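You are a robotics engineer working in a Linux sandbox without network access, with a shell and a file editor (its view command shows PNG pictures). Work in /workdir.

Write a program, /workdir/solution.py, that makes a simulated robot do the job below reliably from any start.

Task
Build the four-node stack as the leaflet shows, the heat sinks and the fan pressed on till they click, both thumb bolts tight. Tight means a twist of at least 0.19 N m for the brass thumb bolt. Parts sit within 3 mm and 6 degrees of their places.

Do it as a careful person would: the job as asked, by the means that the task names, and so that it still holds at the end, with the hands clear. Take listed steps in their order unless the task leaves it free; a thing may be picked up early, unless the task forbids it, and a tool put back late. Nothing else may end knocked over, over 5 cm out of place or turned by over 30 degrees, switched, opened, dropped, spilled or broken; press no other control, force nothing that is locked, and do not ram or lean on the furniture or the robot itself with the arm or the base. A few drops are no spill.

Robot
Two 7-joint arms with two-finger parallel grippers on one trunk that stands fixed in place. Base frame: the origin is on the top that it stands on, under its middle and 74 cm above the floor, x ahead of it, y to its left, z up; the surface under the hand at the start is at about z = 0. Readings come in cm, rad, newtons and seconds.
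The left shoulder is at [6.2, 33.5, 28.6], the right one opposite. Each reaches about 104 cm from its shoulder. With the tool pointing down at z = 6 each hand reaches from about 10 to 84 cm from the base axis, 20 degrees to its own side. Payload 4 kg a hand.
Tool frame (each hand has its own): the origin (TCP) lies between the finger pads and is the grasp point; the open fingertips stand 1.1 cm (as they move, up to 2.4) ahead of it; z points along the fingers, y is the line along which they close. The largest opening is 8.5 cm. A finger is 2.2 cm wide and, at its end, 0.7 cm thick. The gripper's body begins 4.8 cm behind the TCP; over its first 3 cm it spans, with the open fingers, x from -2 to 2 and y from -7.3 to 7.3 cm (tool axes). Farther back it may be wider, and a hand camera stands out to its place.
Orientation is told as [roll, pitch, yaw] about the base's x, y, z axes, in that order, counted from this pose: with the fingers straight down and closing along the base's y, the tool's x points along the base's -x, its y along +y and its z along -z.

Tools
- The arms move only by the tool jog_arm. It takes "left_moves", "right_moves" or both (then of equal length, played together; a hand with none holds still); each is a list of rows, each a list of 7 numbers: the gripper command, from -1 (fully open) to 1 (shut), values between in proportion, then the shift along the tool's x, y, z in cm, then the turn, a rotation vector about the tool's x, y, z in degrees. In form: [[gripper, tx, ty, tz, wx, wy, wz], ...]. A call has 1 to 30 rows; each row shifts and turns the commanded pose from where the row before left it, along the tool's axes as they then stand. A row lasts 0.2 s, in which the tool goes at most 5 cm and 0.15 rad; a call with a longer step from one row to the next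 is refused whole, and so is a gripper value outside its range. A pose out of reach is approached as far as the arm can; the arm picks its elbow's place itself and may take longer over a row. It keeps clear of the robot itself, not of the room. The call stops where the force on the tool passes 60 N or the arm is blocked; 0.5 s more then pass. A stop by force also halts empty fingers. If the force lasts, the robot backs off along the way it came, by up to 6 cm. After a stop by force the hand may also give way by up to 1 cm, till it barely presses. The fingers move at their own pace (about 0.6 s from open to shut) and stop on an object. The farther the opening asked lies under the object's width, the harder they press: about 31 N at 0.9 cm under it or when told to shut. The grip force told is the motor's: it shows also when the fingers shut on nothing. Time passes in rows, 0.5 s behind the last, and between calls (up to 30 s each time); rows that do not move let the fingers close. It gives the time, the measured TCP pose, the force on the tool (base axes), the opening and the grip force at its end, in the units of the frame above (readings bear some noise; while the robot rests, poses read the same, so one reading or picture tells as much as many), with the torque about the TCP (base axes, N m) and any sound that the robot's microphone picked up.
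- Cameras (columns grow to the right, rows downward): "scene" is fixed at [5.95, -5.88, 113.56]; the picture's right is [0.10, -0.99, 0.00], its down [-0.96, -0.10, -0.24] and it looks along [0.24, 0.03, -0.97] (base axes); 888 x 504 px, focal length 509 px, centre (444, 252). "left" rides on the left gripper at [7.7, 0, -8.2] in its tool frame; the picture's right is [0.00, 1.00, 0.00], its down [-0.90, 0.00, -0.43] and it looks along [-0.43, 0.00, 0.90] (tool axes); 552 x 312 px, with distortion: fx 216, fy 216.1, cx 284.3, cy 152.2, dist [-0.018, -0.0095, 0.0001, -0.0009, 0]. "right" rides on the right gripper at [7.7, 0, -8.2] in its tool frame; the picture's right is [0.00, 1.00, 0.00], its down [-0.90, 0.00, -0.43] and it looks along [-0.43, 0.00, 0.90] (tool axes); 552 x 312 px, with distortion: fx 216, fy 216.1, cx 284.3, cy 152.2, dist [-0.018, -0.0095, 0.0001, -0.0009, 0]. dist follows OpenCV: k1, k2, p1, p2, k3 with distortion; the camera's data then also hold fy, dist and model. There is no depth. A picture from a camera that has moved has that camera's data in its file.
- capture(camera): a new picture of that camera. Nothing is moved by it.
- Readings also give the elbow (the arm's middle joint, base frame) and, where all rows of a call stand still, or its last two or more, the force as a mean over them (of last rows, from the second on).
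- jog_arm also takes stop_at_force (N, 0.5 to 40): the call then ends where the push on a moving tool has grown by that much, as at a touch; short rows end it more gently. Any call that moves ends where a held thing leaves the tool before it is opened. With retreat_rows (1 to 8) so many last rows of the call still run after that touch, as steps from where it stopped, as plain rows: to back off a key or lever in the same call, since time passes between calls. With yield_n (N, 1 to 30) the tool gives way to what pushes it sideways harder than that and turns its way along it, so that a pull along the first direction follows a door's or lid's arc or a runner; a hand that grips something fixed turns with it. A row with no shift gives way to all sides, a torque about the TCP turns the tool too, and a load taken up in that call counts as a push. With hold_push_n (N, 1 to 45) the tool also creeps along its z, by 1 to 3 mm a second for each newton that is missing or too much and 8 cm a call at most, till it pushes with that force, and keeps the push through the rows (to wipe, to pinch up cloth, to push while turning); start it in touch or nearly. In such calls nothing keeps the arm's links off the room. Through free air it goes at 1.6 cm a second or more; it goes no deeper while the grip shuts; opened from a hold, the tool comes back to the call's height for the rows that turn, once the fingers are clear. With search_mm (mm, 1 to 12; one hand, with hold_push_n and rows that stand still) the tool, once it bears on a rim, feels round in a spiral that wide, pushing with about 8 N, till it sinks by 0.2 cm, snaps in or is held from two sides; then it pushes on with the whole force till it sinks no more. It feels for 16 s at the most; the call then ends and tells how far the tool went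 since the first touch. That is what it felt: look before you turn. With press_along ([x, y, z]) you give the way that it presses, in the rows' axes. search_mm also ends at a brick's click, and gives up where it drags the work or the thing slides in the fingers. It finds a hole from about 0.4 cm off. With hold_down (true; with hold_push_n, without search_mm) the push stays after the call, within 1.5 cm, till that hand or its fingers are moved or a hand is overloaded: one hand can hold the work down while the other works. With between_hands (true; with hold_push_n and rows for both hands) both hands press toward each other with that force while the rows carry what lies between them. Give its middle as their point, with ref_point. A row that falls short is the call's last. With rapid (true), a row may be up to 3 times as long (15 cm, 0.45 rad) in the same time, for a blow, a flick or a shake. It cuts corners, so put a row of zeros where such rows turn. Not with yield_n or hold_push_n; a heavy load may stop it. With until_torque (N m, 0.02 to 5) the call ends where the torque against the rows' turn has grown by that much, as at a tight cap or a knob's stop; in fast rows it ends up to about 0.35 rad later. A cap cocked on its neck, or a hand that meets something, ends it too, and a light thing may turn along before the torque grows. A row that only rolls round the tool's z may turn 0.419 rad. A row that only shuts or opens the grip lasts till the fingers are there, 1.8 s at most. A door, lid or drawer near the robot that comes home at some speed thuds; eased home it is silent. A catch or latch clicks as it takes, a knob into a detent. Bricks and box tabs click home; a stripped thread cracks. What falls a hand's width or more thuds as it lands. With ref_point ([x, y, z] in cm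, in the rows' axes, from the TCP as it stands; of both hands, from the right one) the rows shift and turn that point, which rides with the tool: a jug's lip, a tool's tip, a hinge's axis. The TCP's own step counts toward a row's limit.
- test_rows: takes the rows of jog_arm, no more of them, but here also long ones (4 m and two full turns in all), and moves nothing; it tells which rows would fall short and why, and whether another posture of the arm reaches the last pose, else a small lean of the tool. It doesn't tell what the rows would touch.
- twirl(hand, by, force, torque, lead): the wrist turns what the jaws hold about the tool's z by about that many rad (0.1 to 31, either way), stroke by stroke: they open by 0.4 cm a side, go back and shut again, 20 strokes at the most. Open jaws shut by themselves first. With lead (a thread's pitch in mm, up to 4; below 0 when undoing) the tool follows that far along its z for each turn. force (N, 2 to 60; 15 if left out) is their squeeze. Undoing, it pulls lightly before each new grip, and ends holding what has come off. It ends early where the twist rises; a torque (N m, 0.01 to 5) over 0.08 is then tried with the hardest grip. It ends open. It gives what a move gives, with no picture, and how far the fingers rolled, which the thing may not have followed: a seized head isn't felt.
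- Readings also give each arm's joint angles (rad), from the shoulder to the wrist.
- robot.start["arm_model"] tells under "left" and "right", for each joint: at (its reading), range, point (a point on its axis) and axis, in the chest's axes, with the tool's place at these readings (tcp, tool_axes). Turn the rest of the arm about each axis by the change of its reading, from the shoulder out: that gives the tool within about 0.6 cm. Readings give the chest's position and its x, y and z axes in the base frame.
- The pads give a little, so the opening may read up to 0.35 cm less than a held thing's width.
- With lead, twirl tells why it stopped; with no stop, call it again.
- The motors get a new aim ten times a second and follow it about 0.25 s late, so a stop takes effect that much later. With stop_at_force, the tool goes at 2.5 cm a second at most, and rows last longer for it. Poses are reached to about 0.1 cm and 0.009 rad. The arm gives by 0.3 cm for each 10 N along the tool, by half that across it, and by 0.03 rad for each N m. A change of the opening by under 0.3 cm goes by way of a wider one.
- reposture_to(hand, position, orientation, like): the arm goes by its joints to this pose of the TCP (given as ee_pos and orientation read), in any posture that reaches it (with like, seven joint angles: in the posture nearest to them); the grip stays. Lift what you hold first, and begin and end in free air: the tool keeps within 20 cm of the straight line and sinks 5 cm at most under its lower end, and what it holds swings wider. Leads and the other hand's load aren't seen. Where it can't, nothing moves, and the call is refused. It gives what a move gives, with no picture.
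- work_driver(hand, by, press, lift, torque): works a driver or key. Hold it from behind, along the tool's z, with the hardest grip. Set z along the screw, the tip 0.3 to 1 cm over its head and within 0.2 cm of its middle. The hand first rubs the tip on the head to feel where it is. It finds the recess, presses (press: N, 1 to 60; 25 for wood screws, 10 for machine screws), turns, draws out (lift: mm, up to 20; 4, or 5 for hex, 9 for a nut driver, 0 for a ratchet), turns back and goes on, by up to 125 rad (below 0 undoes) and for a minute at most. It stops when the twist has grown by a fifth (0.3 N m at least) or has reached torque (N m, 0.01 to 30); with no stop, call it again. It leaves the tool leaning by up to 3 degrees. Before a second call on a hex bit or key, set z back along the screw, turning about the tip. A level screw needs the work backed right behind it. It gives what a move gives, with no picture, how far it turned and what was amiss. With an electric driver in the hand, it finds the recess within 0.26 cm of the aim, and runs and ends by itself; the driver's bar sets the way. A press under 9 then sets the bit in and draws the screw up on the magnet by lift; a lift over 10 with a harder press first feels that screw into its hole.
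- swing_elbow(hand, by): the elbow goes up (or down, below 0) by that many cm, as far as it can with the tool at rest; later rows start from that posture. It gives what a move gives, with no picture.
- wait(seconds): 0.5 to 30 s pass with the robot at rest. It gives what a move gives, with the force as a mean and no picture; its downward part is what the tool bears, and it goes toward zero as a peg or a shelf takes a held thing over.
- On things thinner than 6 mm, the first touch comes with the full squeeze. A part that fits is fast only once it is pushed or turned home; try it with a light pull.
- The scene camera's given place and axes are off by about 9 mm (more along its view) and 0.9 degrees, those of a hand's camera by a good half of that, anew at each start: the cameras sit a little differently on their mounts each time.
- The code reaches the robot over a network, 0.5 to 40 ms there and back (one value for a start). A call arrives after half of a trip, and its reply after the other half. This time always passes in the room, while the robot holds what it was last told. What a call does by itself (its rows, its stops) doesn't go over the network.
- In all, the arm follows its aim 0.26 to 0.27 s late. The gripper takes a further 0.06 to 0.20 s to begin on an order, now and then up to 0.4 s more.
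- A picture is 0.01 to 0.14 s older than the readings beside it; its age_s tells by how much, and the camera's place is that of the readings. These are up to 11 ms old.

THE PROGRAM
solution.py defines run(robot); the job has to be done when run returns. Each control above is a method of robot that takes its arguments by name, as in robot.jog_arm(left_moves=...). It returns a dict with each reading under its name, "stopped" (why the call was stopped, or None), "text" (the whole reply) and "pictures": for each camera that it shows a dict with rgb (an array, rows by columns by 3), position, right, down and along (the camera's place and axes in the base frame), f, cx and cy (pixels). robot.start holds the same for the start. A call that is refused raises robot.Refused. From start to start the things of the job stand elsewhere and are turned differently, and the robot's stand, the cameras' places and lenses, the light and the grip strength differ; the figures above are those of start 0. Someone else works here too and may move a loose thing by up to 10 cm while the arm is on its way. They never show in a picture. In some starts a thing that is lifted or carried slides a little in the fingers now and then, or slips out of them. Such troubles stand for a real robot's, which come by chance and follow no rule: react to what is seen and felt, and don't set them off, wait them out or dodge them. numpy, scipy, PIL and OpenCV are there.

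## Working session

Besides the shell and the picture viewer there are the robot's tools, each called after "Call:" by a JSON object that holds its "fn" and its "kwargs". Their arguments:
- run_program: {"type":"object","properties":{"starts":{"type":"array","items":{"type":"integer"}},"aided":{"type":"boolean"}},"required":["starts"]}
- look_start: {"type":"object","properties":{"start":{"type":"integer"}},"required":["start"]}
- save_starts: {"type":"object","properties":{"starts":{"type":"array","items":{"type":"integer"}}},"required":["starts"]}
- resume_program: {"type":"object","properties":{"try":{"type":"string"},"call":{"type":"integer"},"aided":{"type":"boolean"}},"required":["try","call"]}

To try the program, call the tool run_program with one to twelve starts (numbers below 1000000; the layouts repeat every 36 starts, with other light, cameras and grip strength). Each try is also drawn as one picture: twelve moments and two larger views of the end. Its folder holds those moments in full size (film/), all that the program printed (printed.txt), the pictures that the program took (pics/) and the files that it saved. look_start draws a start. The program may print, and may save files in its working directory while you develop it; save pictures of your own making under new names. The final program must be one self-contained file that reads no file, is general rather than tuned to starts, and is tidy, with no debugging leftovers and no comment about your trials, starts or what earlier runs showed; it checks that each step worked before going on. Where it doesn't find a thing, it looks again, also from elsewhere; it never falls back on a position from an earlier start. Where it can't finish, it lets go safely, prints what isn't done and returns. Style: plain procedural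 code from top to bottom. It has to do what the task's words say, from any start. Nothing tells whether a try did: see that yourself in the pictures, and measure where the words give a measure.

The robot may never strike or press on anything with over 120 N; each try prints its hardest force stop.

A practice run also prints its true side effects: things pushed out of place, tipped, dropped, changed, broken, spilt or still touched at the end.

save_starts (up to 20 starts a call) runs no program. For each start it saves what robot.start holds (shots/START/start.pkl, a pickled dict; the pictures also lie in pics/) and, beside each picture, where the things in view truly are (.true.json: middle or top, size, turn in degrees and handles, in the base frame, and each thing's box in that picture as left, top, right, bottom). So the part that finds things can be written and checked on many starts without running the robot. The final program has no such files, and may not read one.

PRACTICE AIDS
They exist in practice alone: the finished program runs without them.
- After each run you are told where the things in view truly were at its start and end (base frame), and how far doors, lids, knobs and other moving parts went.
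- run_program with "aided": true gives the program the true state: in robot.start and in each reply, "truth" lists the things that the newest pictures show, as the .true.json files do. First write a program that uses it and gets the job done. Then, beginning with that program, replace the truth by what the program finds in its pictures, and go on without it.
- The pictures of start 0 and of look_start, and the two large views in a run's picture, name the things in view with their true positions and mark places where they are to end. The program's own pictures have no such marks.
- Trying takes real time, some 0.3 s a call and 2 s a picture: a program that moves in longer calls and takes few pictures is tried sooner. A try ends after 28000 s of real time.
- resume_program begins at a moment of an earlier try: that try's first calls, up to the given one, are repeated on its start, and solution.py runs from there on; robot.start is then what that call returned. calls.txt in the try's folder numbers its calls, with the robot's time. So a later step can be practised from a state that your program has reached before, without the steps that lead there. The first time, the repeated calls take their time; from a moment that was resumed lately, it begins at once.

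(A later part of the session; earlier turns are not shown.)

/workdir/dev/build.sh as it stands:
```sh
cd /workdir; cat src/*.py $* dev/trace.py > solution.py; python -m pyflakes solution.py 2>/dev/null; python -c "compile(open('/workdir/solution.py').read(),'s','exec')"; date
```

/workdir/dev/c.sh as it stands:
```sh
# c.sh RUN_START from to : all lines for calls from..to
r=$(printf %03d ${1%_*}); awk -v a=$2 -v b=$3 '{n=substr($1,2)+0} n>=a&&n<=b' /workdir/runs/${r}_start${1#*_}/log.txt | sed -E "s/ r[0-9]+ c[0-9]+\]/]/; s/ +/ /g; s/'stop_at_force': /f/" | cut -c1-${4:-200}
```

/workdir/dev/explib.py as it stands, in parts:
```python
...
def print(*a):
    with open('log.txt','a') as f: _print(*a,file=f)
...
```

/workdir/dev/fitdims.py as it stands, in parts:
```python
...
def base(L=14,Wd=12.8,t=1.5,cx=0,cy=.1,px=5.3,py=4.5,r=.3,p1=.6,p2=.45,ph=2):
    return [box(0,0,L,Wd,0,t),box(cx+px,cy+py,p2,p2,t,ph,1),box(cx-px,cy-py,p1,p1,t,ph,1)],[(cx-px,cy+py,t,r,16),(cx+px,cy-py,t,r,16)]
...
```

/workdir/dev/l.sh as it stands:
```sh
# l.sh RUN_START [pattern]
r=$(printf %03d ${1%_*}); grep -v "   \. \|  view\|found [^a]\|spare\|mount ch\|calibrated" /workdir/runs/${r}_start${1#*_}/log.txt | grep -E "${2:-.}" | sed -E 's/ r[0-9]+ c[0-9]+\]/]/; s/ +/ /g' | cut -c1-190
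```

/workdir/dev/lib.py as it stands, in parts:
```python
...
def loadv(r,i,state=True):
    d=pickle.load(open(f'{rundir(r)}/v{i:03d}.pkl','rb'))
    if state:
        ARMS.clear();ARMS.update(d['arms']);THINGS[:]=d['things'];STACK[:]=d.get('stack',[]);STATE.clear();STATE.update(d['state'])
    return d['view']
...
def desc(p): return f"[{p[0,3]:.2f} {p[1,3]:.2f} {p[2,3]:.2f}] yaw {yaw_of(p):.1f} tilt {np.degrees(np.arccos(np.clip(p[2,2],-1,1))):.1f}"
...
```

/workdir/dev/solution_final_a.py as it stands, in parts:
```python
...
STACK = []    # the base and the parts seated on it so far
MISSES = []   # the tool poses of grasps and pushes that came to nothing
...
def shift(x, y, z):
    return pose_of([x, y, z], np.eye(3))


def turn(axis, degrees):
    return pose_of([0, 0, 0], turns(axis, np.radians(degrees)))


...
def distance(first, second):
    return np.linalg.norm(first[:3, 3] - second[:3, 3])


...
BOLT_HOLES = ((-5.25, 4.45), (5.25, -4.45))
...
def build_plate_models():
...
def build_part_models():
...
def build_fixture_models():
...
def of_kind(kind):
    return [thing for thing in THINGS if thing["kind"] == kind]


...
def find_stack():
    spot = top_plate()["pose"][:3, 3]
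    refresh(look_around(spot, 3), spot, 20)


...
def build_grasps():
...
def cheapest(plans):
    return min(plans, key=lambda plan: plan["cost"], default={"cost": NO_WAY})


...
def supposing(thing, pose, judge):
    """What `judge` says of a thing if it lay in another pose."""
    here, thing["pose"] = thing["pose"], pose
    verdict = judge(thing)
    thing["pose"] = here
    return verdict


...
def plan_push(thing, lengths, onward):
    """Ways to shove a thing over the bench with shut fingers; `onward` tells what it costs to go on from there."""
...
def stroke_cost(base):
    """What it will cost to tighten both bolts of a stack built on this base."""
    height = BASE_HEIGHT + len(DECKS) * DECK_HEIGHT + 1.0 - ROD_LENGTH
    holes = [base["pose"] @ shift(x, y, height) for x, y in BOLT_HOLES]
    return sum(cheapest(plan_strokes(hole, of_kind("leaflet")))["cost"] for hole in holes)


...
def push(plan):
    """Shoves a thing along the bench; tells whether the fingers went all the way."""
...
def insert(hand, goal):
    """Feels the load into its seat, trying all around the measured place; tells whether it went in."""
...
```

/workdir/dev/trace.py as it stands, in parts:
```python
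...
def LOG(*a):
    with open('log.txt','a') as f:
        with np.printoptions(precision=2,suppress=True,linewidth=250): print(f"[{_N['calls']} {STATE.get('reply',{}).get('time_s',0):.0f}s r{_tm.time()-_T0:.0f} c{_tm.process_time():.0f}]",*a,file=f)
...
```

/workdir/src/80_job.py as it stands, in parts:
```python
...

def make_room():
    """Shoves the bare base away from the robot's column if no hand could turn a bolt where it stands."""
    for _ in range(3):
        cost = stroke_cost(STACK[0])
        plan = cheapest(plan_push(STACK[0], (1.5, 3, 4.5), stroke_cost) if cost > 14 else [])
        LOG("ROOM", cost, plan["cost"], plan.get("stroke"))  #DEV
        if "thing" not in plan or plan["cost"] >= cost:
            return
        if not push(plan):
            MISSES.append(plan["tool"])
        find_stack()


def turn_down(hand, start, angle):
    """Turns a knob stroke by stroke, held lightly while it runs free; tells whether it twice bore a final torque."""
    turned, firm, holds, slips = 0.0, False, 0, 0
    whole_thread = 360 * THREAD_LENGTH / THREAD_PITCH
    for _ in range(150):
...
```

View /workdir/runs/031_start322/film.png

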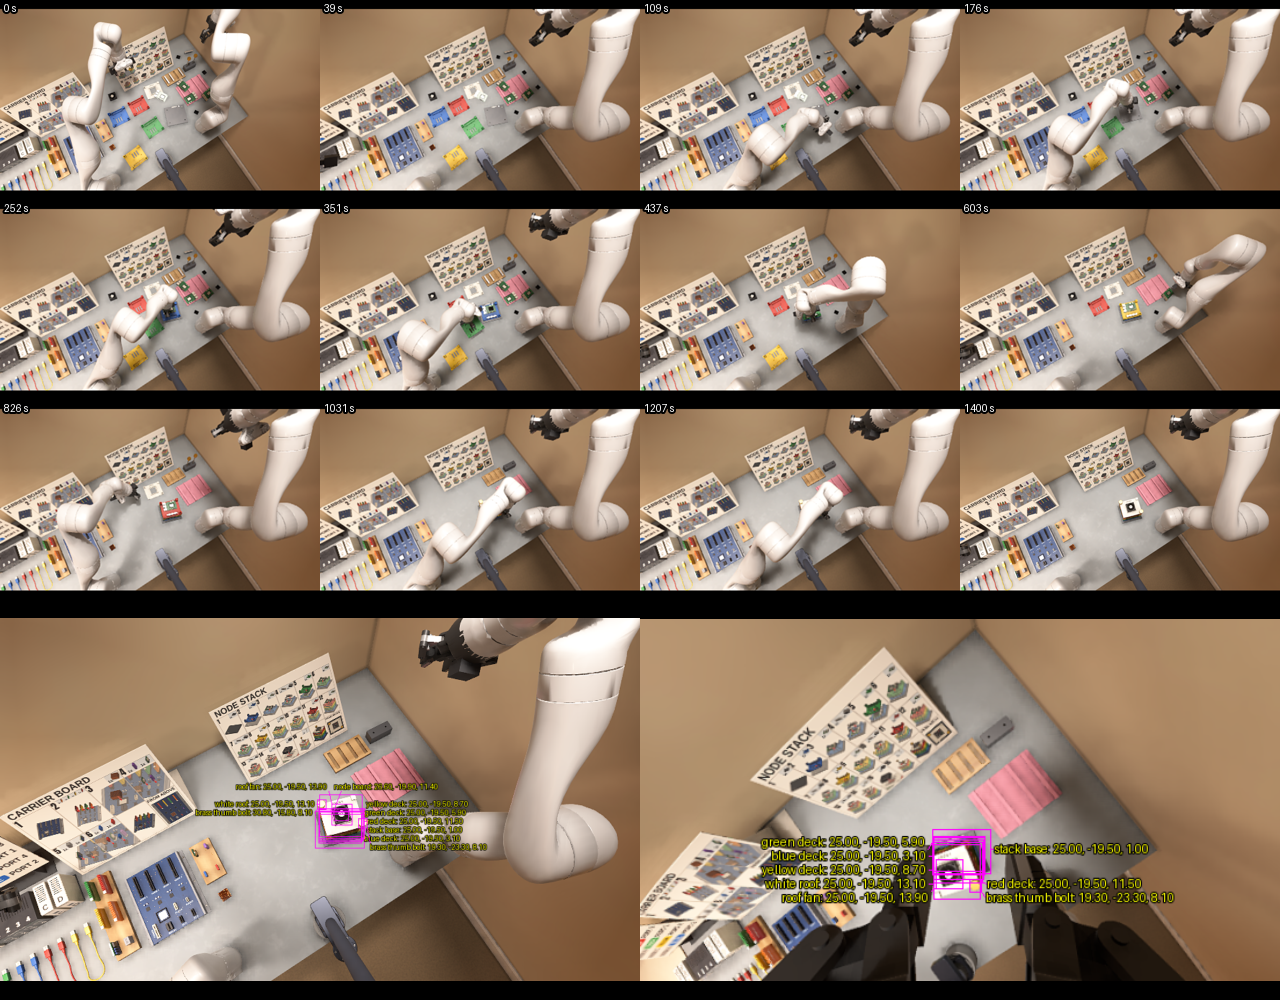

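```bash
cd /workdir && ls -t dev | head -60; cat dev/lib.py | head -120; grep "NOTE moved base" runs/022_start70/log.txt runs/025_start106/log.txt | cut -c1-200
```

```text
solution_final_a.py
route.py
drv5.py
world_34.pkl
world_35.pkl
world_33.pkl
world_32.pkl
world_30.pkl
world_31.pkl
world_29.pkl
world_28.pkl
world_26.pkl
world_27.pkl
world_25.pkl
world_24.pkl
world_23.pkl
world_22.pkl
world_21.pkl
world_20.pkl
world_18.pkl
world_17.pkl
world_16.pkl
world_15.pkl
world_14.pkl
world_19.pkl
world_13.pkl
world_12.pkl
world_11.pkl
world_10.pkl
world_9.pkl
world_8.pkl
world_7.pkl
world_6.pkl
world_5.pkl
world_4.pkl
world_3.pkl
world_2.pkl
world_1.pkl
world_0.pkl
drv4.py
seatdrv2.py
seatdrv.py
audit.py
final.sh
tumble.py
trace.py
summ2.py
summ.py
sub.py
stock.py
solution_024.py
shove.py
resume.py
res.py
redo.py
plan.py
meas.py
lib.py
leaf.py
lane.py
import glob,pickle,json,sys,time,os
for _f in sorted(glob.glob('/workdir/src/*.py')): exec(compile(open(_f).read(),_f,'exec'))
np.set_printoptions(precision=2,suppress=True,linewidth=220)
def LOG(*a): pass
class Fake: pass
def start_of(s):
    r=Fake();r.start=pickle.load(open(f'/workdir/shots/{s}/start.pkl','rb'));STATE.clear();THINGS.clear();STATE.update(robot=r,reply=r.start)
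    for h in HANDS: learn_arm(h)
    return [make_view(h,r.start['pictures'][h]) for h in HANDS]
def truth(s):
    T={}
    for c in ['scene','left','right']:
        for t in json.load(open(f'/workdir/shots/{s%36}/pics/000_{c}.true.json'))['things']: T[(t['name'],tuple(t['centre']))]=t
    return list(T.values())
def rundir(r):
    a,_,b=str(r).partition('_'); return sorted(glob.glob(f'/workdir/runs/{int(a):03d}_start'+(b or '*')))[0]
def loadv(r,i,state=True):
    d=pickle.load(open(f'{rundir(r)}/v{i:03d}.pkl','rb'))
    if state:
        ARMS.clear();ARMS.update(d['arms']);THINGS[:]=d['things'];STACK[:]=d.get('stack',[]);STATE.clear();STATE.update(d['state'])
    return d['view']
def nviews(r): return len(glob.glob(rundir(r)+'/v*.pkl'))
def save(n,im): cv2.imwrite('/workdir/viz/'+n,im[...,::-1] if im.ndim==3 else im)
def tile(ims,n):
    ims=list(ims)
    while len(ims)%n: ims.append(ims[0]*0)
    return np.vstack([np.hstack(ims[i:i+n]) for i in range(0,len(ims),n)])
def survey_of(r,n=18):
    f=f'/tmp/sv_{r}.pkl'
    if not os.path.exists(f):
        V=[loadv(r,i) for i in range(min(n,nviews(r)))]; THINGS.clear()
        for h in HANDS: ARMS[h]['mount']=np.eye(4); calibrate_by_features(h,V)
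        find_walls(V); pickle.dump((V,ARMS,STATE),open(f,'wb'))
    V,a,s=pickle.load(open(f,'rb')); ARMS.clear();ARMS.update(a);STATE.clear();STATE.update(s);THINGS.clear(); return V
def mosaic(V,z,x0,x1,y0,y1,res=.1,p=6):
    X,Y=np.meshgrid(np.arange(x1,x0,-res),np.arange(y1,y0,-res),indexing='ij');P=np.dstack([X,Y,X*0+z]);acc=0;W=1e-12
    for v in V:
        px=project(v,P);w=(sample(open_pixels(v),px,cv2.INTER_NEAREST)*(30/np.linalg.norm(P-camera_pose(v)[:3,3],axis=2))**p)[...,None]
        acc=acc+w*sample(v['rgb'],px);W=W+w
    return (acc/W).astype(np.uint8)
def yaw_of(p): return np.degrees(np.arctan2(p[1,0],p[0,0]))
def desc(p): return f"[{p[0,3]:.2f} {p[1,3]:.2f} {p[2,3]:.2f}] yaw {yaw_of(p):.1f} tilt {np.degrees(np.arccos(np.clip(p[2,2],-1,1))):.1f}"
def overlay(v,things,z=2,crop=None):
    im=cv2.resize(v['rgb'],None,fx=z,fy=z,interpolation=cv2.INTER_CUBIC); S=thing_solids(things,'solids')
    for t in things:
        if 'edges' not in MODELS[t['kind']]: continue
        e=MODELS[t['kind']]['edges'];p=apply(t['pose'],e[:,:3]);p+=e[:,6:]*unit(np.cross(e[:,3:6]@t['pose'][:3,:3].T,p-camera_pose(v)[:3,3]))
        for q in (project(v,p[in_sight(v,p,S)])+.5)*z-.5: cv2.circle(im,(int(q[0]*16),int(q[1]*16)),10 if z<3 else 16,(255,0,255) if 'red' not in t['kind'] and t['kind']!='mat' else (0,255,255),-1,cv2.LINE_AA,4)
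    if crop is not None:
        c=project(v,np.array(crop[0],float))*z;r=crop[1]; im=cv2.warpAffine(im,np.float32([[1,0,int(r-c[0])],[0,1,int(r-c[1])]]),(2*r,2*r))
    return im
DESC=desc
NAMES={'stack base':'base','node board':'board','silver drive':'drive','white roof':'roof','black heat sink':'heat sink'}
def check(s):
    out=[]
    for t in truth(s):
        k=NAMES.get(t['name'],t['name']); c=[u for u in THINGS if u['kind']==k]
        if k not in MODELS: continue
        if not c: out.append(f'MISSING {k}');continue
        u=min(c,key=lambda u:np.linalg.norm(middle(k,u['pose'])-t['centre']));d=np.linalg.norm(middle(k,u['pose'])-t['centre']);per=MODELS[k]['period']
        dy=abs((yaw_of(u['pose'])-t['yaw']+per/2)%per-per/2);dt=abs(np.degrees(np.arccos(min(u['pose'][2,2],1)))-t['tilt'])
        if d>.25 or dy>(6 if k=='heat sink' else 2.5) or dt>3: out.append(f"BAD {k} {t['centre']} yaw {t['yaw']} tilt {t['tilt']}: d {d:.2f} dyaw {dy:.1f} dtilt {dt:.1f} sc {u['score']:.2f}")
    return out
def world(r):
    V=survey_of(r);a,s,T=pickle.load(open(f'/workdir/dev/world_{r.split("_")[1]}.pkl','rb'));ARMS.update(a);THINGS[:]=T
    for v in V: v.pop('open',0)
    STATE['side wall']-=0.4*(STATE['side wall']%.25==0)
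    return V
def strip(V,p,things=(),n=7,z=4,r=110):
    p=np.array(p,float);W=nearest_views(V,p,n);ims=[overlay(v,list(things),z,(p,r)) for v in W];return np.hstack(ims+[np.zeros((2*r,2*r,3),np.uint8)]*(n-len(ims)))
def by_calls(r,c):
    for i in range(nviews(r)):
        if pickle.load(open(f'{rundir(r)}/v{i:03d}.pkl','rb'))['calls']>=c: return loadv(r,i)
def vs(r,a,b):
    """views taken between two call numbers; state as of the last"""
    import re
    ids=[int(m[2]) for m in (re.match(r'\[(\d+) .*view (\d+)',l) for l in open(rundir(r)+'/log.txt')) if m and a<=int(m[1])<=b]
    return [loadv(r,i) for i in ids]
runs/025_start106/log.txt:[73 139s r449 c70] NOTE moved base 0.56 [21.03 -22.09 0.00] yaw 70.3 tilt 0.0 [24.27 -21.93 0.00] yaw 74.8 tilt 0.0
runs/025_start106/log.txt:[91 199s r566 c91] NOTE moved base 0.5 [24.27 -21.91 0.00] yaw 74.9 tilt 0.0 [25.06 -19.81 0.00] yaw 72.4 tilt 0.0
```

```bash
cd /workdir && cat > dev/room.py <<'E'
exec(open('/workdir/dev/lib.py').read()); build_plate_models();build_part_models();build_fixture_models();build_grasps()
v=loadv('31_322',18); first=STACK[0]['pose'].copy()
STACK[0]=of_kind('base')[0]
print(desc(first))
print('grid of stroke cost by dx (rows), dy (cols) -1..5')
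for dx in np.arange(0,5.1,.5):
    print(dx,[int(supposing(STACK[0],shift(dx,dy,0)@first,stroke_cost)) for dy in np.arange(-1,5.1,.5)])
for i in (18,21):
    v=loadv('31_322',i); STACK[0]=of_kind('base')[0]
    if i==21: STACK[0]['pose']=shift(24.23,-21.93,0)@turn(2,75)
    t=time.time()
    P=sorted(plan_push(STACK[0],(1,2,3,4),lambda b: stroke_cost(b)+8*max(distance(b['pose'],first)-3.8,0)),key=lambda p:p['cost'])
    seen=set()
    for p in P:
        k=(round(np.degrees(np.arctan2(p['stroke'][1],p['stroke'][0]))),p['length'])
        if k in seen: continue
        seen.add(k); print(k,p['hand'],round(p['cost'],1))
        if len(seen)>7: break
    print(time.time()-t)
E
python dev/room.py
```

```text
[21.03 -22.05 -0.00] yaw 70.3 tilt 0.0
grid of stroke cost by dx (rows), dy (cols) -1..5
0.0 [32, 32, 32, 32, 32, 32, 32, 32, 32, 32, 32, 32, 32]
0.5 [32, 32, 32, 32, 32, 32, 32, 32, 32, 32, 32, 10, 8]
1.0 [32, 32, 32, 32, 32, 32, 32, 32, 32, 32, 10, 10, 8]
1.5 [32, 32, 32, 32, 32, 32, 32, 32, 32, 32, 10, 10, 7]
2.0 [32, 32, 32, 32, 32, 32, 32, 32, 32, 9, 8, 8, 5]
2.5 [32, 32, 32, 32, 32, 32, 32, 10, 10, 8, 7, 7, 5]
3.0 [32, 32, 32, 32, 32, 32, 10, 10, 10, 8, 7, 7, 5]
3.5 [32, 32, 32, 32, 32, 32, 8, 7, 5, 5, 5, 5, 5]
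4.0 [32, 32, 8, 7, 7, 7, 7, 7, 5, 4, 4, 4, 4]
4.5 [32, 32, 8, 7, 7, 7, 6, 6, 5, 4, 4, 4, 4]
5.0 [7, 7, 7, 7, 6, 6, 6, 6, 5, 4, 4, 4, 4]
(0, 4) left 17.7
(10, 4) left 18.2
(30, 4) left 20.5
(40, 4) left 21.6
(20, 4) left 22.4
(0, 2) left 22.8
(0, 3) left 22.8
(0, 1) left 23.1
29.936112880706787
(60, 1) left 14.4
(80, 2) left 15.2
(90, 2) left 15.3
(70, 1) left 15.9
(50, 1) left 16.5
(70, 2) left 17.1
(40, 1) left 18.3
(0, 1) left 18.4
26.159106731414795
```

```bash
cd /workdir && python - <<'E'
import sys; sys.path.insert(0,'dev'); from sub import *
put('80_','make_room','''def make_room():
    """Shoves the bare base, as little as will do, from a place where no hand could turn one of the bolts."""
    first = STACK[0]["pose"]
    for _ in range(4):
        cost = stroke_cost(STACK[0])
        LOG("ROOM", cost, distance(STACK[0]["pose"], first))  #DEV
        if cost < 14:
            return
        plan = cheapest(plan_push(STACK[0], (1, 2, 3, 4),
                                  lambda base: stroke_cost(base) + 8 * max(distance(base["pose"], first) - 4, 0)))
        LOG("ROOM", plan["cost"], plan.get("stroke"))  #DEV
        if "thing" not in plan or plan["cost"] >= cost:
            return
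        if not push(plan):
            MISSES.append(plan["tool"])
        find_stack()
''')
sub('60_','''"""What it will cost to tighten both bolts of a stack built on this base."""''','''"""What it will cost to tighten both bolts of a stack built on this base, with a little room to spare."""''')
sub('60_','shift(x, y, height) for x, y in BOLT_HOLES','shift(1.03 * x, 1.03 * y, height) for x, y in BOLT_HOLES')
E
sed -n 1,30p src/80_job.py; sh dev/build.sh; sh dev/c.sh 31_319 420 470 200
```

```text
# ---------------------------------------------------------------- the bolts

RUNNING_TORQUE = 0.1
FINAL_TORQUES = (0.27, 0.25, 0.235, 0.22)   # N m, less each time the knob slips; the task asks for at least 0.19


def make_room():
    """Shoves the bare base, as little as will do, from a place where no hand could turn one of the bolts."""
    first = STACK[0]["pose"]
    for _ in range(4):
        cost = stroke_cost(STACK[0])
        LOG("ROOM", cost, distance(STACK[0]["pose"], first))  #DEV
        if cost < 14:
            return
        plan = cheapest(plan_push(STACK[0], (1, 2, 3, 4),
                                  lambda base: stroke_cost(base) + 8 * max(distance(base["pose"], first) - 4, 0)))
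        LOG("ROOM", plan["cost"], plan.get("stroke"))  #DEV
        if "thing" not in plan or plan["cost"] >= cost:
            return
        if not push(plan):
            MISSES.append(plan["tool"])
        find_stack()


def turn_down(hand, start, angle):
    """Turns a knob stroke by stroke, held lightly while it runs free; tells whether it twice bore a final torque."""
    turned, firm, holds, slips = 0.0, False, 0, 0
    whole_thread = 360 * THREAD_LENGTH / THREAD_PITCH
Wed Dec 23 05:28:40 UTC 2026
[420 870s] . repos r [30. 21.87 15.85] [ -0.1 -15. 19.9] F [ 0.7 -0.7 -0.1] o 3.32 dq=0.04 
[422 872s] TRUE differs heat sink [32.1, 22.7, 0.7] -158.0 0 by [ 6.54 22.59 -2.49]
[422 872s] view 76 right
[423 872s] . repos r [40.88 19. 12.68] [-32.2 15. -79.8] F [-0.1 1.2 -0.7] o 3.32 dq=0.02 
[425 877s] view 77 right
[426 877s] . repos r [31.64 24.77 15.85] [ -0.2 -15. -80.1] F [0.4 0.6 0.1] o 3.32 dq=0.02 
[428 880s] view 78 right
[428 880s] found again heat sink 13 0.41 [32.13 22.62 -0.00] yaw 21.4 tilt 0.0 [32.13 22.62 0.65]
[428 880s] PLAN heat sink seat right 0.9 [32.13 22.62 -0.00] yaw 21.4 tilt 0.0 tool [0.00 0.00 2.82] yaw 90.0 tilt 180.0 3.6 
[429 880s] . jog_a r [31.65 24.77 15.85] [ -0.2 -14.9 -80.1] F [ 0. -0.3 0.6] o 3.64 
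[430 884s] . repos r [32.09 22.63 7.85] [ 0. 0. -68.5] F [-0.2 0.5 0.8] o 3.64 dq=0.02 
[432 888s] view 79 right
[432 888s] last look heat sink 0.53 [-0. -0.64 0. 0. 0. 0.23]
[433 888s] . jog_a r [32.11 22.46 2.69] [ 0. -0.1 -68.5] F [ 0.4 -0.8 -0.5] o 3.64 {f6}
[434 891s] . jog_a r [32.11 22.46 2.71] [ 0. -0.1 -68.5] F [-0.3 -0.5 0.6] o 2.8 
[435 892s] . jog_a r [32.15 22.55 7.76] [ 0. -0.1 -68.5] F [-0.1 -1.5 -0.5] o 2.8 {f15}
[436 895s] . repos r [25.55 0.11 21.71] [ 0. -0.2 -178. ] F [-0.2 -0.3 0.3] o 2.8 dq=0.01 
[437 901s] . repos r [25.55 0.17 18.72] [ 0. -0.2 -178. ] F [-0.9 0.7 0. ] o 2.8 dq=0.01 
[439 903s] TRUE load heat sink off(tool mm) [ 1.74 -0.21 0.19] tilt 1 0
[439 903s] view 80 right
[439 903s] support red deck 0.34 0.58 [-0.33 0.45 0. -0. -0. 0.13]
[439 903s] in hand 0.19 [ 0.81 -0.06 0.2 0.01 0.01 -0.04] 0.29 [-0.52 -0.05 2.21 0. -0.11 -0.01] SLID
[440 903s] . jog_a r [25.59 0.12 14.51] [ 0.1 -0.2 -178. ] F [0.6 0.8 0.4] o 2.8 {f6}
[441 905s] . jog_a r [25.58 0.09 13.85] [ 0.1 -0.2 -178. ] F [ 0.3 -1. 1.1] o 2.8 {f4} TOUCH
[441 908s] down [-0.21 -0.01 -0.01]
[442 908s] . jog_a r [25.62 0.21 13.58] [ -0.1 0. -178. ] F [-0.1 -0.8 13.4] o 2.8 {f14}
[443 910s] . jog_a r [25.62 0.19 13.59] [ -0.1 0. -178. ] F [ 0.1 -0.6 7.5] o 2.8 
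[444 911s] . jog_a r [25.71 0.04 14.5 ] [ 0. -0.2 -178.1] F [0.5 1.1 0.1] o 2.8 {f6}
[445 912s] . jog_a r [25.67 0.09 13.61] [ 0. -0.2 -178. ] F [0.7 0.8 1.2] o 2.8 {f4} TOUCH
[445 914s] down [ 0.1 0.38 -2.41]
[446 914s] . jog_a r [25.66 0.1 13.54] [ -0.2 0.1 -178. ] F [-0.6 0.8 1.5] o 2.8 {f14} TOUCH
[447 917s] . jog_a r [25.62 -0.02 14.26] [ -0.2 0. -178. ] F [-0.7 -0.4 -0.2] o 2.8 
[448 918s] . jog_a r [25.59 0.2 14.53] [ -0.2 0.1 -178. ] F [ 0.7 0.1 -0.3] o 2.8 {f6}
[449 918s] . jog_a r [25.58 0.17 13.63] [ -0.1 0. -178. ] F [-0.6 0.1 1.3] o 2.8 {f4} TOUCH
[449 920s] down [-0.09 -0.05 -2.21]
[450 920s] . jog_a r [25.62 0.22 13.55] [ -0.1 0. -178. ] F [ 0. -0.6 2.7] o 2.8 {f14} TOUCH
[451 923s] . jog_a r [25.59 0.2 14.34] [ -0.2 0.1 -178. ] F [ 0.3 -1.3 0.5] o 2.8 
[452 924s] . jog_a r [25.51 -0.02 14.41] [ -0.2 0. -178. ] F [0. 0.5 0.5] o 2.8 {f6}
[453 924s] . jog_a r [25.49 -0.01 13.74] [ -0.1 0. -178. ] F [-0.4 0.1 1.3] o 2.8 {f4} TOUCH
[453 926s] down [-0.32 -0.16 -1.11]
[454 926s] . jog_a r [25.55 0.09 13.55] [ -0.2 0. -178. ] F [-0.5 0.2 1.8] o 2.8 {f14} TOUCH
[455 929s] . jog_a r [25.44 0.12 14.08] [ -0.2 0. -178. ] F [ 0.2 -0.5 -0.4] o 2.8 
[456 930s] . jog_a r [25.7 0.17 14.44] [ -0.2 0. -178.1] F [-0.5 -0.9 0. ] o 2.8 {f6}
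[457 930s] . jog_a r [25.83 0.09 13.53] [ -0.2 0.1 -178. ] F [-0.7 0.9 3.7] o 2.8 {f4}
[457 933s] down [ 0.76 -0.27 -3.21]
[458 933s] . jog_a r [25.82 0.14 13.54] [ -0.1 0.3 -178. ] F [-1.4 -1. 1.6] o 2.8 {f14} TOUCH
[459 935s] . jog_a r [25.82 0.12 14.42] [ -0.2 0.3 -178.1] F [-0.6 -0.2 0. ] o 2.8 
[460 935s] . jog_a r [25.45 0.13 14.72] [ -0.2 0.3 -178. ] F [-0.3 -0.1 -0.1] o 2.8 {f6}
[461 936s] . jog_a r [25.44 0.21 13.57] [ -0.1 0.2 -178. ] F [-0.8 -0.7 1.3] o 2.8 {f4}
[461 938s] down [-0.12 0.52 -2.81]
[462 938s] . jog_a r [25.44 0.26 13.54] [ -0.1 0.2 -178.1] F [-0.5 0.1 1.8] o 2.8 {f14} TOUCH
[463 940s] . jog_a r [25.46 0.23 14.37] [ -0.1 0.2 -178.1] F [ 0.6 0.3 -0.4] o 2.8 
[464 941s] . jog_a r [25.69 -0.04 14.64] [ -0.1 0.1 -178.1] F [ 0.6 -0.2 0. ] o 2.8 {f6}
[465 942s] . jog_a r [25.67 -0.06 13.73] [ -0.1 0.2 -178.1] F [0. 0.3 1.2] o 2.8 {f4} TOUCH
[465 944s] down [ 0.15 -0.1 -1.21]
[466 944s] . jog_a r [25.74 0.03 13.61] [ 0. 0.1 -178.1] F [ 0.2 -0.4 1.5] o 2.8 {f14} TOUCH
[467 947s] . jog_a r [25.72 0.01 14.24] [ -0.1 0.2 -178.1] F [0.3 0.8 0.1] o 2.8 
[468 947s] . jog_a r [25.73 0.33 14.32] [ -0.1 0.2 -178. ] F [-0.5 -0.8 -0.3] o 2.8 {f6}
[469 948s] . jog_a r [25.71 0.26 13.58] [ -0.1 0.2 -178.1] F [-0.7 -0.2 -0.2] o 2.8 {f4} TOUCH
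[469 951s] down [ 0.18 0.25 -2.71]
[470 951s] . jog_a r [25.75 0.29 13.55] [ -0.1 0.2 -178.1] F [-0.5 -0.6 1.7] o 2.8 {f14} TOUCH
```

```bash
cd /workdir && sh dev/l.sh 31_319 | grep -v " down " | awk -F'[][ ]' '$2>=290 && $2<=640' | cut -c1-200; sh dev/c.sh 31_319 300 330 170
```

```text
[296 567s] support yellow deck 0.39 0.55 [1.4 1.4 0. 0. 0. 0.04]
[296 567s] in hand 0.11 [-0.44 0.04 -0.03 0. 0.14 0.01] 0.11 [ 5.06 -0.22 8.48 0.01 0.39 -0.14] 
[301 576s] PLAN red deck seat left 0.4 [41.70 16.82 -0.00] yaw -88.0 tilt 0.0 tool [-0.00 3.90 2.87] yaw 0.0 tilt 180.0 2.6 
[306 583s] last look red deck 0.45 [ 0.17 0.08 0. -0. 0. -0.11]
[313 594s] TRUE load red deck off(tool mm) [ 0.32 0.42 -0.62] tilt 0 0
[313 594s] support yellow deck 0.19 0.22 [ 1.32 1.29 -0. 0. -0. 0.03]
[313 594s] in hand 0.43 [ 0.04 0.16 -0.05 -0.01 -0.14 -0.04] 0.44 [ 0.05 0.16 -0.09 0.02 -0.14 -0.04] 
[320 605s] after red deck 0.45 [-0.05 0.01 0. -0. 0. -0.09]
[320 605s] PLAN board seat right 1.7 [45.82 -39.33 -0.03] yaw 83.4 tilt 0.2 tool [3.40 0.23 2.92] yaw 90.0 tilt 170.0 2.7 
[328 629s] last look board 0.15 [-0.45 -0.04 0. 0. -0. 0.01]
[336 645s] TRUE load board off(tool mm) [ 0.06 0.64 -0.11] tilt 0 0
[336 645s] support red deck 0.44 0.8 [ 1.01 1.45 -0. -0. 0. 0.02]
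[336 645s] in hand 0.21 [-0.05 -0.26 -0.12 0.08 0.2 0.1 ] 0.21 [ 0.1 -0.2 -0.4 0. 0.45 0.11] 
[343 656s] after board 0.26 [ 1.2 0.88 0. -0. 0. 0.26]
[343 656s] PLAN drive seat right 1.9 [40.44 -17.58 0.00] yaw 95.7 tilt 0.0 tool [-0.00 0.00 3.88] yaw -180.0 tilt 180.0 1.9 
[348 663s] last look drive 0.29 [ 0.48 -0.24 0. 0. 0. -0.5 ]
[355 681s] TRUE load drive off(tool mm) [-0.59 -0.28 -0.1 ] tilt 0 0
[355 681s] support red deck 0.37 0.42 [ 1.99 1.61 -0. 0. -0. -0.13]
[355 681s] in hand 0.27 [-0.17 0.06 0. 0. 0.04 0.16] 0.27 [-0.36 0.04 0.41 0.01 -0. 0.2 ] 
[362 691s] after drive 0.23 [ 0.73 -0.05 0. 0. -0. -0.22]
[362 691s] PLAN heat sink push right 13.1 [54.65 -40.70 -0.00] yaw 80.3 tilt 0.0 to [53.17 -40.44 -0.00] yaw 80.3 tilt 0.0 tool [0.63 -3.66 2.89] yaw 9.1 tilt 156.1 0 [-2.53 0.45 0. ]
[367 727s] last look heat sink 0.28 [-0.21 0.27 -0. -0. -0. 0.11]
[375 740s] TRUE differs heat sink [53.6, -40.5, 0.7] 89.0 0 by [ 28.04 -40.61 -2.49]
[383 756s] found again heat sink 13 0.35 [53.62 -40.53 -0.00] yaw 89.9 tilt 0.0 [ 53.62 -40.53 0.65]
[383 756s] PLAN heat sink push right 12.7 [53.62 -40.53 -0.00] yaw 89.9 tilt 0.0 to [50.62 -40.53 -0.00] yaw 89.9 tilt 0.0 tool [0.64 -1.62 2.70] yaw -6.7 tilt 139.7 0 [-4.08 0. 0. ]
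[388 797s] last look heat sink 0.36 [ 0.49 0.62 -0. -0. -0. -0.05]
[397 816s] TRUE differs heat sink [50.1, -40.7, 0.7] 95.0 0 by [ 24.54 -40.81 -2.49]
[404 833s] found again heat sink 13 0.38 [50.12 -40.67 0.00] yaw 95.2 tilt 0.0 [ 50.12 -40.67 0.65]
[404 833s] PLAN heat sink detour right 8.1 [50.12 -40.67 0.00] yaw 95.2 tilt 0.0 to [32.08 22.59 0.00] yaw -158.2 tilt 0.0 tool [-0.15 0.27 2.81] yaw -3.0 tilt 158.4 3.2 
[409 847s] last look heat sink 0.2 [-0.09 -0.25 0. -0. -0. 0.12]
[422 872s] TRUE differs heat sink [32.1, 22.7, 0.7] -158.0 0 by [ 6.54 22.59 -2.49]
[428 880s] found again heat sink 13 0.41 [32.13 22.62 -0.00] yaw 21.4 tilt 0.0 [32.13 22.62 0.65]
[428 880s] PLAN heat sink seat right 0.9 [32.13 22.62 -0.00] yaw 21.4 tilt 0.0 tool [0.00 0.00 2.82] yaw 90.0 tilt 180.0 3.6 
[432 888s] last look heat sink 0.53 [-0. -0.64 0. 0. 0. 0.23]
[439 903s] TRUE load heat sink off(tool mm) [ 1.74 -0.21 0.19] tilt 1 0
[439 903s] support red deck 0.34 0.58 [-0.33 0.45 0. -0. -0. 0.13]
[439 903s] in hand 0.19 [ 0.81 -0.06 0.2 0.01 0.01 -0.04] 0.29 [-0.52 -0.05 2.21 0. -0.11 -0.01] SLID
[486 974s] TRUE load heat sink off(tool mm) [ 2.44 0.38 -5.21] tilt 3 0
[486 974s] support red deck 0.33 0.58 [-1.08 0.65 -0. 0. -0. 0.16]
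[486 974s] in hand -0.02 [ 0.44 -0.01 0.1 -0. 0.07 0.02] 0.18 [ 0.49 0.01 9.34 0.01 0.26 -0.07] SLID
[540 1065s] TRUE differs heat sink [29.2, 22.5, 0.7] 58.0 0 by [ 0.1 -0.21 0.57]
[546 1076s] MISS
[555 1088s] found again heat sink 13 0.38 [29.29 22.42 -0.00] yaw 58.3 tilt 0.0 [29.29 22.42 0.65]
[555 1088s] PLAN heat sink seat right 1.1 [29.29 22.42 -0.00] yaw 58.3 tilt 0.0 tool [0.00 0.22 2.97] yaw 90.0 tilt 170.0 3.6 
[559 1096s] last look heat sink 0.51 [-0.25 -0.09 -0. 0. -0. -0.16]
[566 1112s] TRUE load heat sink off(tool mm) [ 0.18 0.42 -0.24] tilt 0 0
[566 1112s] support red deck 0.41 0.6 [-1.21 0.78 -0. 0. -0. 0.21]
[566 1112s] in hand 0.28 [-0.1 -0.02 -0.01 0. -0.04 0. ] 0.28 [-0.22 -0.03 0.2 0. -0.06 0.01] 
[571 1121s] PLAN roof seat left 0.4 [44.16 2.13 -0.00] yaw -94.3 tilt 0.0 tool [-0.00 0.00 2.38] yaw 0.0 tilt 180.0 6.5 
[578 1132s] last look roof 0.29 [-0.12 -0.32 0. -0. 0. -0.2 ]
[585 1144s] TRUE load roof off(tool mm) [ 0.17 -0.33 -0.41] tilt 0 0
[585 1144s] support red deck 0.32 0.2 [-1.33 0.01 -0. -0. 0. 0.01]
[585 1144s] in hand 0.26 [-0.35 0.15 -0.21 0.02 -0.04 0.01] 0.26 [-0.31 0.16 -0.31 0.07 -0. 0.02] 
[592 1155s] after roof 0.29 [ 0.56 0.08 0. -0. 0. -0.11]
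[592 1155s] PLAN fan seat left 1.4 [65.54 29.05 -0.00] yaw 45.4 tilt 0.0 tool [0.00 1.37 3.25] yaw 90.0 tilt 170.0 5.8 
[597 1166s] last look fan 0.52 [ 0.27 -0.71 -0. 0. 0. 0.65]
[604 1181s] support roof 0.2 0.58 [-0.21 0.4 -0. 0. 0. -0.05]
[604 1181s] in hand 0.51 [-0.38 0.14 0. -0. 0.04 -0.03] 0.53 [-0.8 0.19 0.64 -0.07 -0.03 -0.08] 
[609 1191s] PLAN bolt seat right 0.4 [53.78 -29.50 0.52] yaw 0.0 tilt 1.1 tool [0.00 -0.00 15.34] yaw 120.0 tilt 180.0 3.2 
[615 1207s] last look bolt 0.4 [-0.42 -0.07 -0.01 -0. -0. 0. ]
[622 1224s] support roof 0.26 0.47 [ 0.04 0.96 0. -0. -0. 0. ]
[622 1224s] in hand 0.3 [ 0.27 0.18 0.1 -0.17 0.03 -0. ] 0.34 [-0.77 0.15 1.64 -0.2 0.07 -0. ] 
[628 1236s] after bolt 0.16 [-1.48 -1.31 -0. 0. -0. -0.01]
[634 1246s] after bolt 0.39 [-1.98 -1.31 -0.48 0.37 0.17 -0.01]
[634 1246s] MISS
[300 573s] . jog_a l [25.52 -0.5 11.26] [ 0. -32.1 92.1] F [-2. 0.8 0.1] o 3.29 
[301 574s] . jog_a l [25.75 -0.59 16.39] [ -0.1 -32. 92.1] F [-0.7 -0.5 -0.2] o 3.29 {f15}
[301 576s] PLAN red deck seat left 0.4 [41.70 16.82 -0.00] yaw -88.0 tilt 0.0 tool [-0.00 3.90 2.87] yaw 0.0 tilt 180.0 2.6 
[302 576s] . jog_a l [25.75 -0.58 16.36] [ -0.1 -32.1 92.1] F [-0.4 -0.7 -0.4] o 2.66 
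[303 578s] . repos l [45.61 16.92 14.84] [ 0.1 0. 91.8] F [ 0.1 -0.3 0.3] o 2.66 dq=0.02 
[304 581s] . repos l [45.56 16.96 7.85] [ 0.2 -0.1 91.8] F [0.5 1. 0. ] o 2.66 dq=0.02 
[306 583s] view 58 left
[306 583s] last look red deck 0.45 [ 0.17 0.08 0. -0. 0. -0.11]
[307 583s] . jog_a l [45.56 16.97 2.94] [ 0.1 -0.1 91.8] F [-0.2 -1.1 -0.4] o 2.66 {f6}
[308 586s] . jog_a l [45.56 16.97 2.96] [ 0.1 -0.1 91.8] F [ 0.6 0. -0.1] o 1.79 
[309 587s] . jog_a l [45.61 16.9 7.94] [ 0.1 -0.1 91.8] F [ 0.9 0.7 -1.8] o 1.79 {f15}
[310 590s] . repos l [45.59 16.89 15.03] [ 0.1 -0.1 91.8] F [-0.5 0.8 -0.8] o 1.79 dq=0.01 
[311 591s] . repos l [31.01 -0.76 17.64] [ 0.1 -0.1 91.8] F [ 0.1 0.6 -0.2] o 1.79 dq=0.05 
[313 594s] TRUE load red deck off(tool mm) [ 0.32 0.42 -0.62] tilt 0 0
[313 594s] view 59 left
[313 594s] support yellow deck 0.19 0.22 [ 1.32 1.29 -0. 0. -0. 0.03]
[313 594s] in hand 0.43 [ 0.04 0.16 -0.05 -0.01 -0.14 -0.04] 0.44 [ 0.05 0.16 -0.09 0.02 -0.14 -0.04] 
[314 594s] . jog_a l [31.14 -0.71 13.71] [ 0.1 -0.2 91.8] F [-0.5 0. -0.1] o 1.79 {f6}
[315 597s] . jog_a l [31.14 -0.79 12.76] [ 0.1 -0.1 91.8] F [ 0.7 -0.5 0.4] o 1.79 {f4} TOUCH
[315 599s] down [ 0.29 -0.62 0.25]
[316 599s] . jog_a l [31.15 -0.79 12.76] [ 0.1 -0.1 91.8] F [ 0.1 0.3 -0.4] o 1.79 {f4} TOUCH
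[317 600s] . jog_a l [31.13 -0.77 12.76] [ 0.1 -0.1 91.8] F [-0.2 0.7 0.5] o 2.83 
[318 602s] . jog_a l [31.16 -0.71 17.67] [ 0. -0.1 91.8] F [0.9 0.5 0.4] o 2.83 {f15}
[320 605s] view 60 left
[320 605s] after red deck 0.45 [-0.05 0.01 0. -0. 0. -0.09]
[320 605s] PLAN board seat right 1.7 [45.82 -39.33 -0.03] yaw 83.4 tilt 0.2 tool [3.40 0.23 2.92] yaw 90.0 tilt 170.0 2.7 
[321 605s] . jog_a r [ 31.33 -32.84 63.21] [ 13.8 21.5 -146.3] F [ 0.4 -0.1 -0.2] o 2.74 
[322 606s] . repos l [45.46 20.23 42.57] [ -7.4 10.4 126.8] F [ 0.4 -0.3 -0.2] o 2.83 dq=0.01 
[323 609s] . repos l [30.21 40.39 63.27] [-15. 20.9 160.4] F [-0.1 -0.2 0. ] o 2.83 dq=0.01 
[324 611s] . repos r [ 31.31 -32.84 63.19] [ -9.9 -23.7 22.9] F [-0.2 -0.1 -0.3] o 2.74 dq=0.07 
[325 622s] . repos r [ 46.31 -35.6 32.74] [-4.9 -4.4 12.6] F [-0.7 -0.3 -0.9] o 2.74 dq=0.02 
[326 624s] . repos r [ 45.95 -35.9 7.91] [ 0. -10. -6.5] F [ 0.1 0.6 -0.1] o 2.74 dq=0.02 
[328 629s] view 61 right
[328 629s] last look board 0.15 [-0.45 -0.04 0. 0. -0. 0.01]
[329 629s] . jog_a r [ 45.94 -35.92 2.85] [ 0. -10. -6.4] F [-0.3 0.6 0.2] o 2.74 {f6}
[330 631s] . jog_a r [ 45.93 -35.92 2.83] [ 0. -10. -6.4] F [-0.1 0.6 -0.1] o 1.89 
```

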